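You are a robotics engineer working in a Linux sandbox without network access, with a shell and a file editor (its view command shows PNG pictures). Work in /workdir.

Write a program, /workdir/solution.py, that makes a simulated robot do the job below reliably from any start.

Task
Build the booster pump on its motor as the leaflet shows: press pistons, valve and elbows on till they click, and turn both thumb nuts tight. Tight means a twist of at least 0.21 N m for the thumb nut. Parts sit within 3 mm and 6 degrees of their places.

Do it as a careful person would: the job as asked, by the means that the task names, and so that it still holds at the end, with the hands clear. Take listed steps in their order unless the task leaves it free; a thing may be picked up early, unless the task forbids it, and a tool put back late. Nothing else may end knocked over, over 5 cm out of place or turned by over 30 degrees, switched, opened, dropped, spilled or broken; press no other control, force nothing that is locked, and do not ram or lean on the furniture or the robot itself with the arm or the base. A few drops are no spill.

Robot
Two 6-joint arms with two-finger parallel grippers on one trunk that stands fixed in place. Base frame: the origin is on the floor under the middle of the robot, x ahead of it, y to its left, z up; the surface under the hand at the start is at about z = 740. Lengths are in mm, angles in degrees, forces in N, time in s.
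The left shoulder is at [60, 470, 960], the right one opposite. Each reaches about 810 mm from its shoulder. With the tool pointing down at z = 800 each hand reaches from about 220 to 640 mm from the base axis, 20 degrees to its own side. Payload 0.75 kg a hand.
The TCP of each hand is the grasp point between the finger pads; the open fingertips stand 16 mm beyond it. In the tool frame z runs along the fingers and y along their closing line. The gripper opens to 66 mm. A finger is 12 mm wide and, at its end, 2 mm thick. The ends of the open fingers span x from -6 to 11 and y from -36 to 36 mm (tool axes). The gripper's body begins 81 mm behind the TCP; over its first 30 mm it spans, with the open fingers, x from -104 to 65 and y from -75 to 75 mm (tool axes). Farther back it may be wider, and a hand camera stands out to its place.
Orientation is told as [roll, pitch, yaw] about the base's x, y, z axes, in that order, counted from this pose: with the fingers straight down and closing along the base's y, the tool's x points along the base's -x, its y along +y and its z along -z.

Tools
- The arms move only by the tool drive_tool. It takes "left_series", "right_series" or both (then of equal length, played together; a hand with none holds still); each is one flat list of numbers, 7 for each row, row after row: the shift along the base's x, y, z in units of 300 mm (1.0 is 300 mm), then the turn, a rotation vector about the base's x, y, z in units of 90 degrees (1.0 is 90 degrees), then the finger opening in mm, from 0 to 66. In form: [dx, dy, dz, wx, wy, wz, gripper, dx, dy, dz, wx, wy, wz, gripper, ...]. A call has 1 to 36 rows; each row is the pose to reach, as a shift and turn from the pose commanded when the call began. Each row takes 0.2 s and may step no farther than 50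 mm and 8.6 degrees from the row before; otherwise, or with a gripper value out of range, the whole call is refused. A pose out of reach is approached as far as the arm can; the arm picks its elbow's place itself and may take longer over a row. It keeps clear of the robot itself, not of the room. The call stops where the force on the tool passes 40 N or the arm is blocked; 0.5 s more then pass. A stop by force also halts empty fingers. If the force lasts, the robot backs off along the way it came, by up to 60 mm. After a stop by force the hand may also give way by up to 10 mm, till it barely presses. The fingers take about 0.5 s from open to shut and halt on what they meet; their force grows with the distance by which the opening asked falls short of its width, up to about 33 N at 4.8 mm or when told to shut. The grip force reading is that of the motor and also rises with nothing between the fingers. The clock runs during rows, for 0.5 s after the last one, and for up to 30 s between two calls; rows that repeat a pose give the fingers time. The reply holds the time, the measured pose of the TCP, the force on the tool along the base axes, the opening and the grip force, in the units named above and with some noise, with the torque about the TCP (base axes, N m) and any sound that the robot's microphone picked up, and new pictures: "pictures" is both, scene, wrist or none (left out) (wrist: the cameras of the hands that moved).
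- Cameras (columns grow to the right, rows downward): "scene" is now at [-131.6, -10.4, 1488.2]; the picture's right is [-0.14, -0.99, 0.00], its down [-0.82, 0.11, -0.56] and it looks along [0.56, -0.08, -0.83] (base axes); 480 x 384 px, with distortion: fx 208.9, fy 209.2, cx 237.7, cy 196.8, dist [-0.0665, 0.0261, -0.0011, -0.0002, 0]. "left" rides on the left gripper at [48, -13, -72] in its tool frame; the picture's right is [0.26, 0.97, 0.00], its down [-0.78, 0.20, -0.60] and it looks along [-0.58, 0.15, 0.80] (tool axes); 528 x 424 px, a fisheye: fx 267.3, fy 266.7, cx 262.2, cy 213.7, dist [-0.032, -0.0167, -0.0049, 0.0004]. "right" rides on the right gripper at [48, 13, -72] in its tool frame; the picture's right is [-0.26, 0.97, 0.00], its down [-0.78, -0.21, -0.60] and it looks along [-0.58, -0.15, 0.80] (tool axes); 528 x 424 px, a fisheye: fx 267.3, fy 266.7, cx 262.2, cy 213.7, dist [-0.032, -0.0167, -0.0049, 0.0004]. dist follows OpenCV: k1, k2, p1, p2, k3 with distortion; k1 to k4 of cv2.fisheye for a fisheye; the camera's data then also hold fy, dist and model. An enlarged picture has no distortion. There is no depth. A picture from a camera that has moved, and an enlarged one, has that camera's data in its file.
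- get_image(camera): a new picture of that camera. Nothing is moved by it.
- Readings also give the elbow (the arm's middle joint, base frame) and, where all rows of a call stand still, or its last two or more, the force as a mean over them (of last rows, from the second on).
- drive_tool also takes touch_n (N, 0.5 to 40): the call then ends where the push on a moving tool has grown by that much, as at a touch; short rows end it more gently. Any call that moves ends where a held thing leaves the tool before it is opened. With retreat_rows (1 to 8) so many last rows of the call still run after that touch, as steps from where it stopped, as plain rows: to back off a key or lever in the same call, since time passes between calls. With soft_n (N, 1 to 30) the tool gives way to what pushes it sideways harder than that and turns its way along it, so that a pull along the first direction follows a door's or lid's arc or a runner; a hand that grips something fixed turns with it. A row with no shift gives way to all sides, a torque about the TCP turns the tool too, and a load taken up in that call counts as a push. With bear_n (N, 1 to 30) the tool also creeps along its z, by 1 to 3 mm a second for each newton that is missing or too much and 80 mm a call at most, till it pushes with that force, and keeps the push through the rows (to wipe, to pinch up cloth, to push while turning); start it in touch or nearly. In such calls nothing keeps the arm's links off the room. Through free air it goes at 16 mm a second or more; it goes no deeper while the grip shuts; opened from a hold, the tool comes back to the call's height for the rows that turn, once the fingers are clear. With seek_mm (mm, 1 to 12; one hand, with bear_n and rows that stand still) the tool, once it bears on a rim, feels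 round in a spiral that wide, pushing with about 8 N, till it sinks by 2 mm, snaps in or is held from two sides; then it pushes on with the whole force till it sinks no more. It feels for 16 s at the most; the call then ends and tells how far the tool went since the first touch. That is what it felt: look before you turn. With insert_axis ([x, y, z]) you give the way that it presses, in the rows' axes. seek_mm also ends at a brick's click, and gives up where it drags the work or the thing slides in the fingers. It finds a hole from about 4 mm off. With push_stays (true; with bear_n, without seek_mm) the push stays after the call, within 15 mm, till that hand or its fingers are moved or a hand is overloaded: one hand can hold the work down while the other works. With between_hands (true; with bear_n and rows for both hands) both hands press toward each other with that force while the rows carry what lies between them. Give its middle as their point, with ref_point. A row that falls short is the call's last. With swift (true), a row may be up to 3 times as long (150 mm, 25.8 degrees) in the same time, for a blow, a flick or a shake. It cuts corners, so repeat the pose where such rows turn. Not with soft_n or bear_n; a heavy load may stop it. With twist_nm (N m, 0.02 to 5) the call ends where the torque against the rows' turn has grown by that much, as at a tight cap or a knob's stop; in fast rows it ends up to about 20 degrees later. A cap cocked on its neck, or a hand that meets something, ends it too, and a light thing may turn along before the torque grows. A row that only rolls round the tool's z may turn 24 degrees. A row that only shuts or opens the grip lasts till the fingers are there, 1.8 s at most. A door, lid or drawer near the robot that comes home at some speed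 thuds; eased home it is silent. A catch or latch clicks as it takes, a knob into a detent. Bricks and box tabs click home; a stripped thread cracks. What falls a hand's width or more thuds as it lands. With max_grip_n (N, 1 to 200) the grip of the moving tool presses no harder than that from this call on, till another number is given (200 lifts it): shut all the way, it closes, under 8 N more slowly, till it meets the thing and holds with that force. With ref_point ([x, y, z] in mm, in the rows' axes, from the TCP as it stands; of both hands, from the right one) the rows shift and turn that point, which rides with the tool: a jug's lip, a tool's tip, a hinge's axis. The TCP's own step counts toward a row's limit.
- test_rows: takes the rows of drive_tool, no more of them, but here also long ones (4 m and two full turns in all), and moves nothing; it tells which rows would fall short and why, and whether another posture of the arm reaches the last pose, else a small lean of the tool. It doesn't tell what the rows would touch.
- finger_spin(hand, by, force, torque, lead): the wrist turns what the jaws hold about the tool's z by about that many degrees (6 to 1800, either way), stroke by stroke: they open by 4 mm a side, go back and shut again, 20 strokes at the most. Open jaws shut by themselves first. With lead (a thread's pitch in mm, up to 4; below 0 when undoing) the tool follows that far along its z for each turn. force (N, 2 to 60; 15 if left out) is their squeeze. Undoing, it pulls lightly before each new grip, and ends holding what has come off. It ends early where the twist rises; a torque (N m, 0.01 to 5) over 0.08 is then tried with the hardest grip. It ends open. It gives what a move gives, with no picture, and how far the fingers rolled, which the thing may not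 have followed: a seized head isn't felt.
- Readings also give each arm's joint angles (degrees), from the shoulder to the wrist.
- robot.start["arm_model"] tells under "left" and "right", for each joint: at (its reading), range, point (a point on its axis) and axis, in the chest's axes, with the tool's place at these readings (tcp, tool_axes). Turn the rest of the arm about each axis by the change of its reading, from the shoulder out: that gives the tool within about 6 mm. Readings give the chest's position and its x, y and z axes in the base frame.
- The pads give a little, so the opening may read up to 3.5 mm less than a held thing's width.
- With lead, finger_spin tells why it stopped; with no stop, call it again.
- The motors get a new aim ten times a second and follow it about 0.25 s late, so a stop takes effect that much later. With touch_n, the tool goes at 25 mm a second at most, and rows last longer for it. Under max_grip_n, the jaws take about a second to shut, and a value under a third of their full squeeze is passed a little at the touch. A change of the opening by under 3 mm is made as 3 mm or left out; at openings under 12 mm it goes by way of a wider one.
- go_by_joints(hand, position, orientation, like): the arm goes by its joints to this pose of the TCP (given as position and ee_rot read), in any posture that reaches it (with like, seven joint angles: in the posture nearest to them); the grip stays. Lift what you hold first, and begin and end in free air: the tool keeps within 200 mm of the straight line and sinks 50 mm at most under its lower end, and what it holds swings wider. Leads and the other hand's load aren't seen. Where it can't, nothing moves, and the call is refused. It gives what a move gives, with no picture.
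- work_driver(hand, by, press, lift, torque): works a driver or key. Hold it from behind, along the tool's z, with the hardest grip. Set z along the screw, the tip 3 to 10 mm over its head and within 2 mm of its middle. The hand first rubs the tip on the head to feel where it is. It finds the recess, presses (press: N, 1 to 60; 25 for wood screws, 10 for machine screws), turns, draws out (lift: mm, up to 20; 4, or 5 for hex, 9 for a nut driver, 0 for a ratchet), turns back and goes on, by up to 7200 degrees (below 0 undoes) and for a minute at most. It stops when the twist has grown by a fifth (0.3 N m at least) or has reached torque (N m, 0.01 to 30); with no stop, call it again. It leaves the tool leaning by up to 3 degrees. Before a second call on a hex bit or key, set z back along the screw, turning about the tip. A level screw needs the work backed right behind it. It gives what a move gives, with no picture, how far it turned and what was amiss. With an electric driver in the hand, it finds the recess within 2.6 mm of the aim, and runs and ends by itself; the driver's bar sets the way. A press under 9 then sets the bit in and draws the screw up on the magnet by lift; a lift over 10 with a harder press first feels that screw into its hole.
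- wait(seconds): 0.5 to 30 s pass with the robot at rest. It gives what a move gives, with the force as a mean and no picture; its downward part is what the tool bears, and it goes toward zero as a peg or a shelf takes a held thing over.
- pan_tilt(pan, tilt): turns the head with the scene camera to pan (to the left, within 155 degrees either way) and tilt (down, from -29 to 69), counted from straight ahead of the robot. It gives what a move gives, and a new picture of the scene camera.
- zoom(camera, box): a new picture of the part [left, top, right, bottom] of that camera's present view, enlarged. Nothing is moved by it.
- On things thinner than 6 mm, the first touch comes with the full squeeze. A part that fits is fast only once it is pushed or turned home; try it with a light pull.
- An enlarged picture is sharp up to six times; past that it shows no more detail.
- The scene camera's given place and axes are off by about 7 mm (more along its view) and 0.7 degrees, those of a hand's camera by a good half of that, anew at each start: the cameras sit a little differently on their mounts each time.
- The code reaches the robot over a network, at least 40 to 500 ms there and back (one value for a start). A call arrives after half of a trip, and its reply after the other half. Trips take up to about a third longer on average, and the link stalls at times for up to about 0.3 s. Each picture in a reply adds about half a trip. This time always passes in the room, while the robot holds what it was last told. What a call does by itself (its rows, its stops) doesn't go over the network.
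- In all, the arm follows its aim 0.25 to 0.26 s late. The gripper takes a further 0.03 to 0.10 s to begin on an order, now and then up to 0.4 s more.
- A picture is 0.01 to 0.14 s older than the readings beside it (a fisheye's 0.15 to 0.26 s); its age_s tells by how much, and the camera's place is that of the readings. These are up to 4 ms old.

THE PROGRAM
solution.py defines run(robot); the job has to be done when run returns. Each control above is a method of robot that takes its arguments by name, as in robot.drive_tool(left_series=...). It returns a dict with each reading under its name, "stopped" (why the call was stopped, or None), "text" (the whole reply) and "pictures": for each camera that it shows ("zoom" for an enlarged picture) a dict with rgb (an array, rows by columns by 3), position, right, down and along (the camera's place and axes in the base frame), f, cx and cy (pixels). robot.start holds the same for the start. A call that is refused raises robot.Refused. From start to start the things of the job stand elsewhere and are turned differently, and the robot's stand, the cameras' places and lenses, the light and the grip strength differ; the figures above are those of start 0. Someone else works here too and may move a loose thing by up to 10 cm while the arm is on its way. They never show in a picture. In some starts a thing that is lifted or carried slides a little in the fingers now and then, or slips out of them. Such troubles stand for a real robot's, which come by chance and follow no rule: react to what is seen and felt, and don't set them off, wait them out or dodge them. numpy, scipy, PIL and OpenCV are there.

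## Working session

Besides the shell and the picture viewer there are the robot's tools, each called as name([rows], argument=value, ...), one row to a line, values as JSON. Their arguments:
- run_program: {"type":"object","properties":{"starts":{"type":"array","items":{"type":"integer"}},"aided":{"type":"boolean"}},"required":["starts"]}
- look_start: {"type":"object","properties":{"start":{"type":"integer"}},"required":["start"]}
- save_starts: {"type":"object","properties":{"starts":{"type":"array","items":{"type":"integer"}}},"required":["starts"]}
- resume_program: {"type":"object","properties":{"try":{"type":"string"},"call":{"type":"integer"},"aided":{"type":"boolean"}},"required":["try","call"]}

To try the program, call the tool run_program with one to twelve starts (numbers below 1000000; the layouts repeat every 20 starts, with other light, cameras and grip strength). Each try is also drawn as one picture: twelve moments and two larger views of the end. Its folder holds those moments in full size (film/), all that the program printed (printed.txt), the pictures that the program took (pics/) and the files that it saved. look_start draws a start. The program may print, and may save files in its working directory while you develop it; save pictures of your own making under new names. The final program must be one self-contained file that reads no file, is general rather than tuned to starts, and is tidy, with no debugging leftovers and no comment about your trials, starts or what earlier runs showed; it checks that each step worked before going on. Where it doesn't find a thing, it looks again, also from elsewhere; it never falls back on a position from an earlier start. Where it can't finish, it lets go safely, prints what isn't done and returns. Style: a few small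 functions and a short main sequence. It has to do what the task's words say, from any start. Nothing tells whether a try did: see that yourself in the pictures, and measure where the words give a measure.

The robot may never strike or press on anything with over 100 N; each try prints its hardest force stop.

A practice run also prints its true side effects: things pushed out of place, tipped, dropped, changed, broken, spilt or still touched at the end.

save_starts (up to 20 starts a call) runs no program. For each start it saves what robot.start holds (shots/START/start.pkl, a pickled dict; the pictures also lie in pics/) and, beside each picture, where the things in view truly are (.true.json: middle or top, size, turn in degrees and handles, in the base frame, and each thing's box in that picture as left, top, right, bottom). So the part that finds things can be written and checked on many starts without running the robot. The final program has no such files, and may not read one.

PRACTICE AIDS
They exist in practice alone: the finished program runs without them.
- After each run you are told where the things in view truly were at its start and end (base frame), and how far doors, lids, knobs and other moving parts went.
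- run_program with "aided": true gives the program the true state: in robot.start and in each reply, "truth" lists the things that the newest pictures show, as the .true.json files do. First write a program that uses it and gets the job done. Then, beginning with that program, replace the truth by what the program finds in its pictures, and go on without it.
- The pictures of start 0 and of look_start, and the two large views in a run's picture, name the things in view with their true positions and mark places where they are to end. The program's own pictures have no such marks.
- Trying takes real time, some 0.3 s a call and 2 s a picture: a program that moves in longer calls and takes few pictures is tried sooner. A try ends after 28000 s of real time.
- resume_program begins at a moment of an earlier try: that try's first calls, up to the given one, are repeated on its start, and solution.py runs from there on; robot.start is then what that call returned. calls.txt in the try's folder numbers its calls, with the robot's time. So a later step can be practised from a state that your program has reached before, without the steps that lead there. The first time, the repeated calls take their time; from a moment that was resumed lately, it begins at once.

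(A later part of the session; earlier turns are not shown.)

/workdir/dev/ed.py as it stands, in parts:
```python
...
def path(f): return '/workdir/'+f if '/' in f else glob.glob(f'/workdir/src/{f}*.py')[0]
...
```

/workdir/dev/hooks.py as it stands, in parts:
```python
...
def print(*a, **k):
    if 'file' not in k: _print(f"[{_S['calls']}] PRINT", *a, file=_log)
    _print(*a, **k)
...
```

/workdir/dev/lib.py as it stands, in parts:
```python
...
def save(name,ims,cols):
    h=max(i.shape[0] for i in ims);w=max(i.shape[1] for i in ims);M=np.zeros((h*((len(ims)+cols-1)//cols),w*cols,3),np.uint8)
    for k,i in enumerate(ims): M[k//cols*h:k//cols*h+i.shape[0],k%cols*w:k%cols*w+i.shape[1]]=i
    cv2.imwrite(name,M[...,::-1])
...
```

View /workdir/runs/046_start187/film.png

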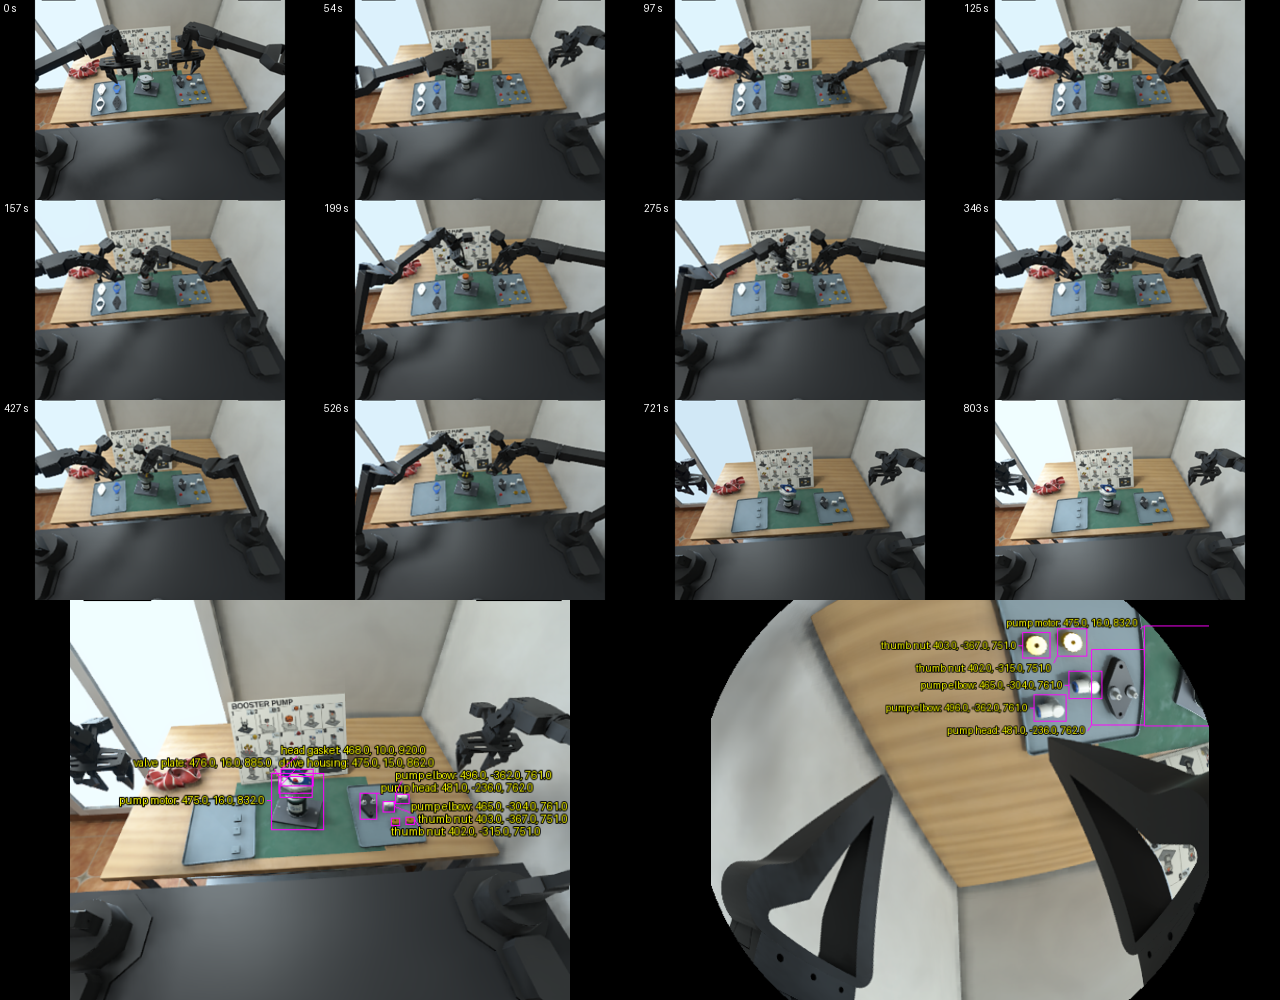

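```bash
cd /workdir; cat > /tmp/m.py <<'E'
import glob,json,os,numpy as np
from PIL import Image,ImageDraw
d='/workdir/runs/046_start187/'
z=[int(l.split()[0]) for l in open(d+'calls.txt') if 'zoom' in l]
P=sorted(glob.glob(d+'pics/*_zoom.png'),key=lambda f:int(os.path.basename(f).split('_')[0]))
print(len(z),len(P)); off=len(P)-len(z)
sel=[(c,P[i+off]) for i,c in enumerate(z) if 555<=c<=611]
print([c for c,_ in sel])
M=Image.new('RGB',(6*300,((len(sel)+5)//6)*300))
for k,(c,f) in enumerate(sel):
    im=Image.open(f).convert('RGB').resize((300,300)); ImageDraw.Draw(im).text((4,4),str(c),fill=(255,255,0)); M.paste(im,(k%6*300,k//6*300))
M.save('/tmp/m187.png')
# last close-ups of the pump in the other tries
runs=[r for r in sorted(glob.glob('/workdir/runs/046_start*')) if not r.endswith('187')]
M=Image.new('RGB',(6*300,3*300))
for k,r in enumerate(runs):
    P=sorted(glob.glob(r+'/pics/*_zoom.png'),key=lambda f:int(os.path.basename(f).split('_')[0]))
    im=Image.open(P[-1]).convert('RGB').resize((300,300)); ImageDraw.Draw(im).text((4,4),r[-3:],fill=(255,255,0)); M.paste(im,(2*k%6*300,2*k//6*300))
    f=Image.open(sorted(glob.glob(r+'/film/*.png'))[-1]).convert('RGB').resize((300,300)); M.paste(f,((2*k+1)%6*300,2*k//6*300))
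M.save('/tmp/mend.png')
E
timeout 60 python3 /tmp/m.py; sed -n '572,596p' runs/046_start187/calls.txt | cut -c1-200; cat runs/046_start187/printed.txt; cmp solution.py runs/046_start187/solution.py && echo same
```

```text
231 231
[560, 561, 565, 566, 567, 569, 570, 571, 572, 593, 594, 597, 598, 599, 600, 604, 606, 607, 608, 609, 610, 611]
572 642.0 s zoom
573 646.6 s drive_tool
574 647.4 s drive_tool
575 648.2 s drive_tool
576 649.0 s drive_tool
577 649.8 s drive_tool
578 650.6 s drive_tool
579 651.4 s drive_tool
580 652.2 s drive_tool
581 653.0 s drive_tool
582 653.8 s drive_tool
583 654.5 s drive_tool
584 655.3 s drive_tool
585 656.1 s drive_tool
586 656.9 s drive_tool
587 657.9 s drive_tool
588 658.7 s drive_tool
589 659.9 s drive_tool
590 660.7 s drive_tool
591 662.0 s drive_tool
592 663.4 s drive_tool
593 663.5 s zoom
594 663.7 s zoom
595 666.6 s drive_tool
596 670.8 s drive_tool
Trouble: the head gasket is not on the pump.
Trouble: the head gasket is not to be seen.
Trouble: there is no way to grip the head gasket.
Trouble: there is no way to grip the head gasket.
Trouble: there is no way to grip the head gasket.
Trouble: there is no way to grip the head gasket.
Not done: head gasket, pump head, thumb nut, thumb nut, elbow, elbow.
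same
```

View /tmp/m187.png

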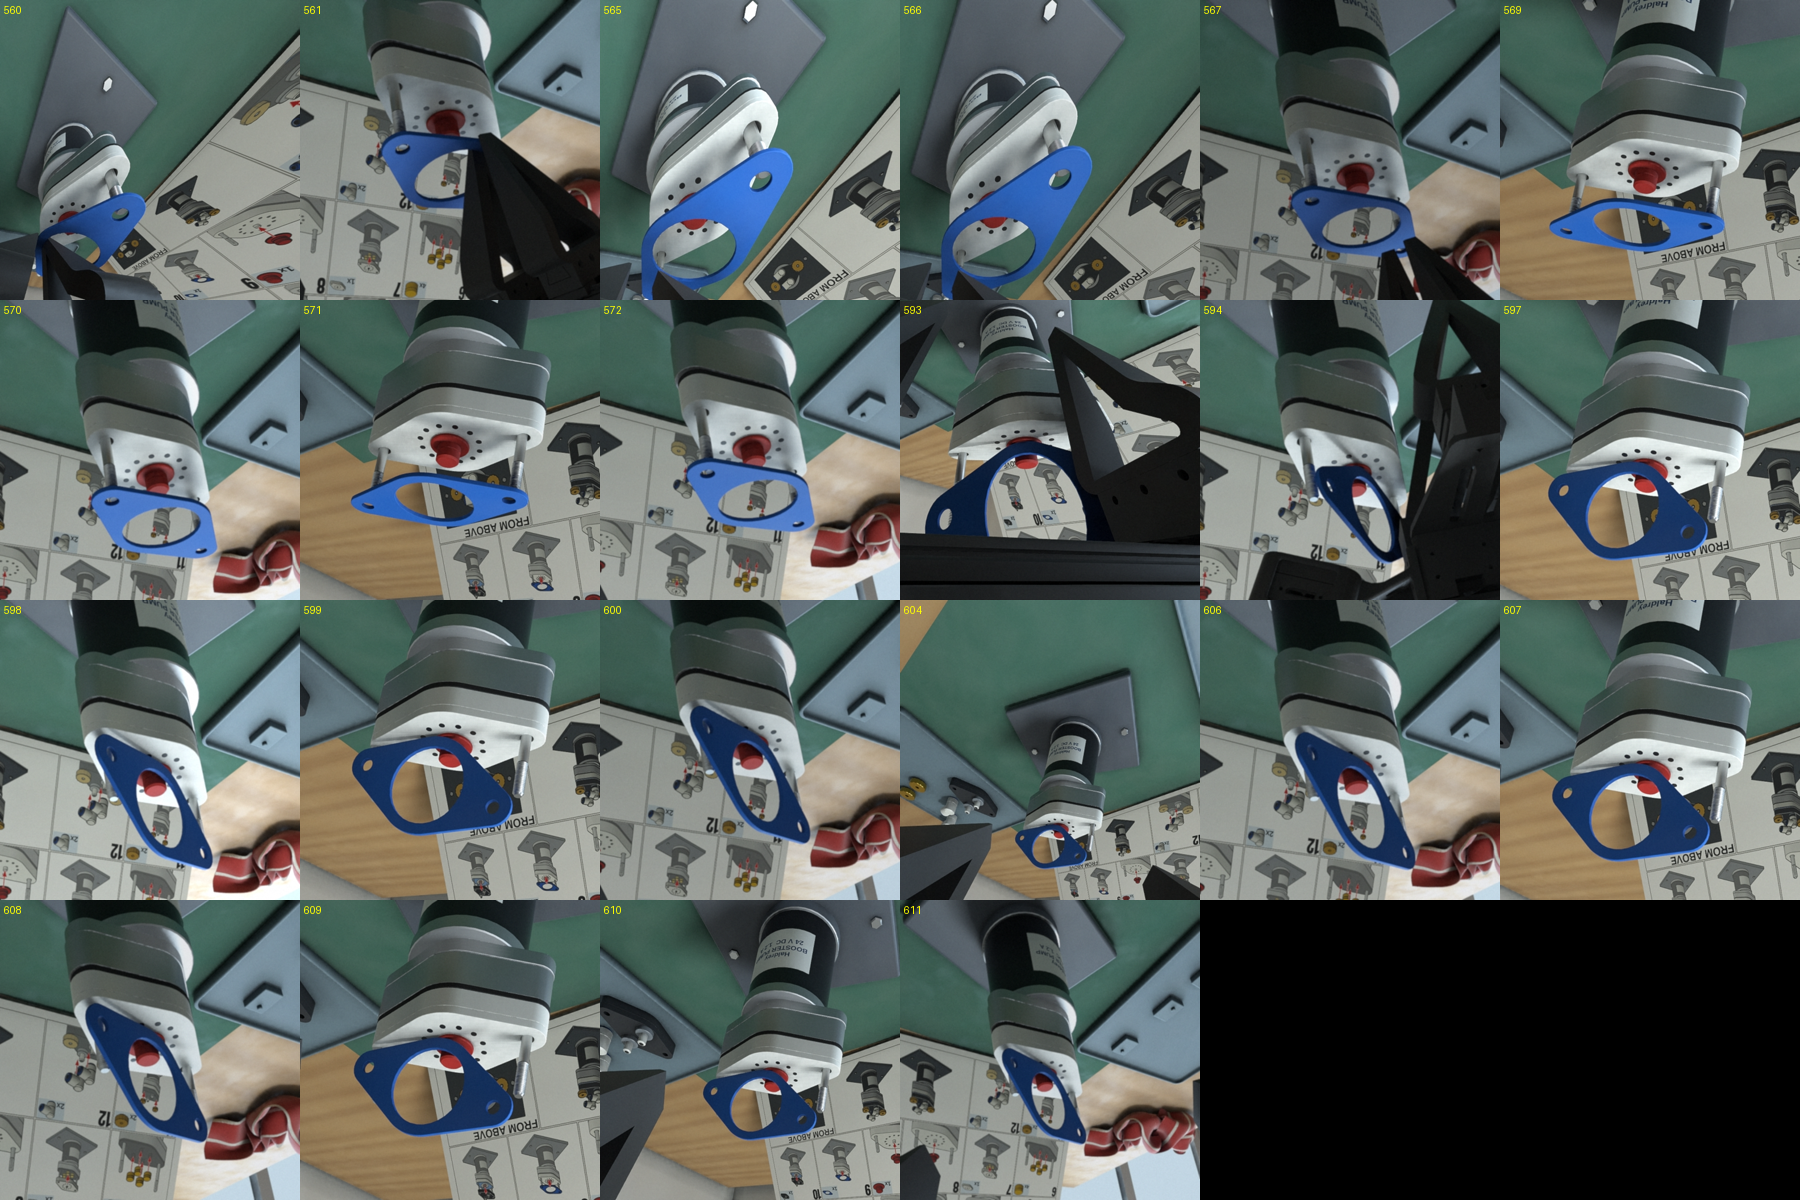

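View /tmp/mend.png

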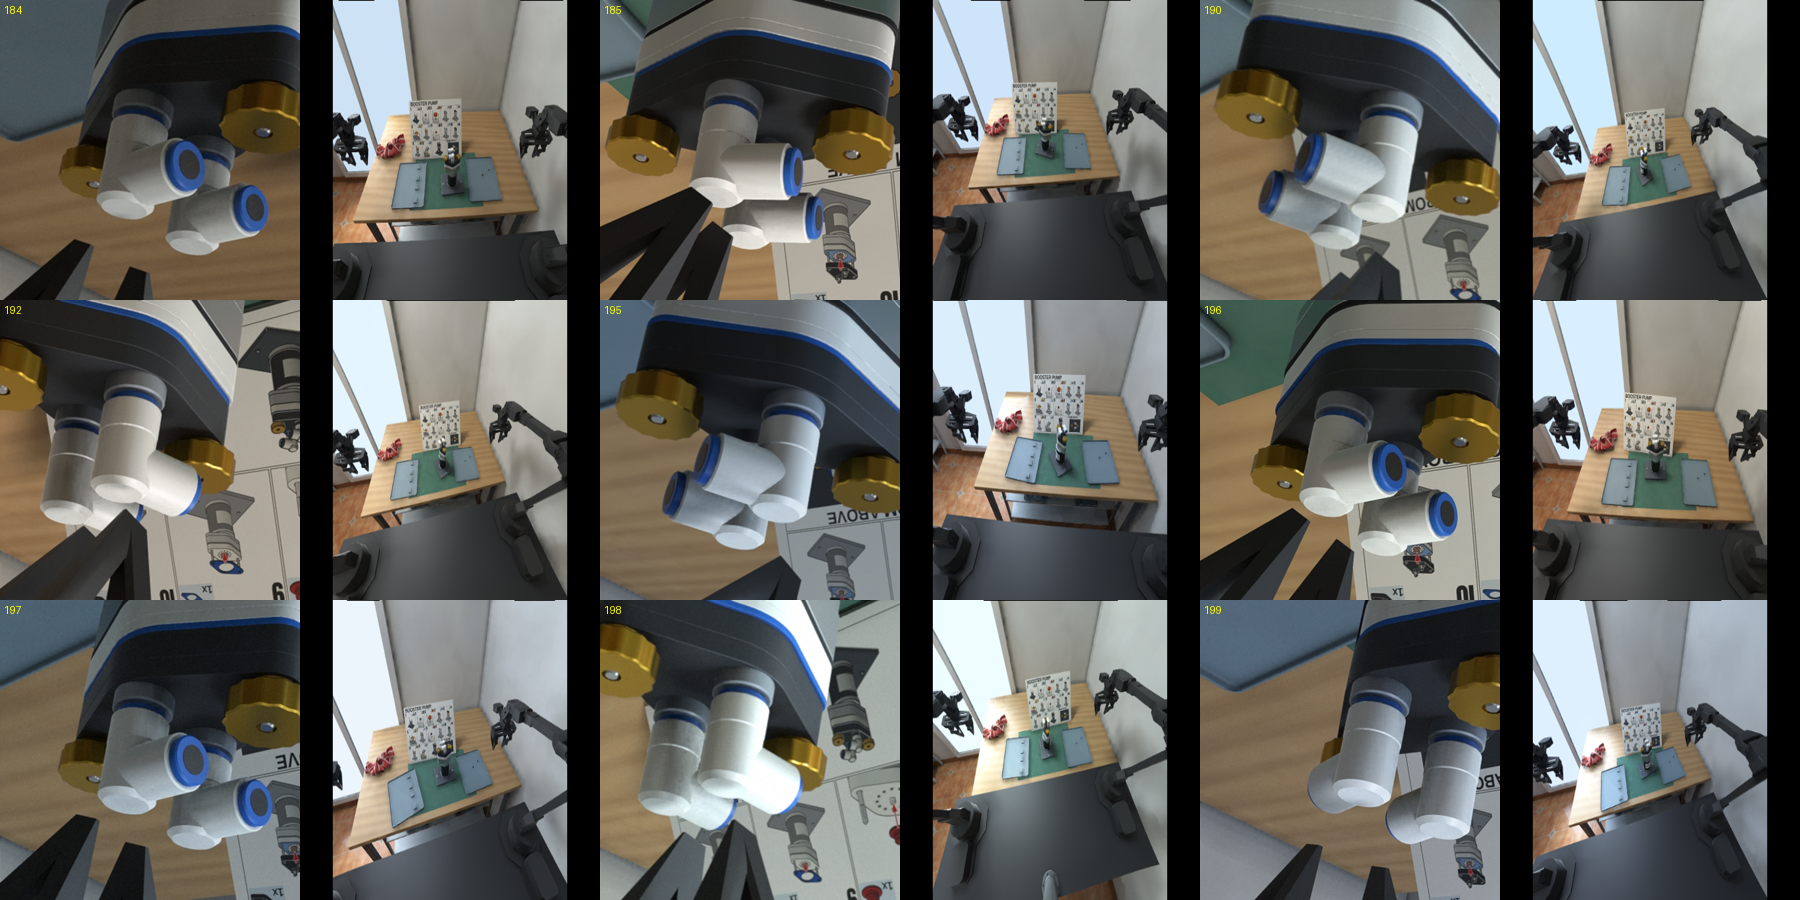

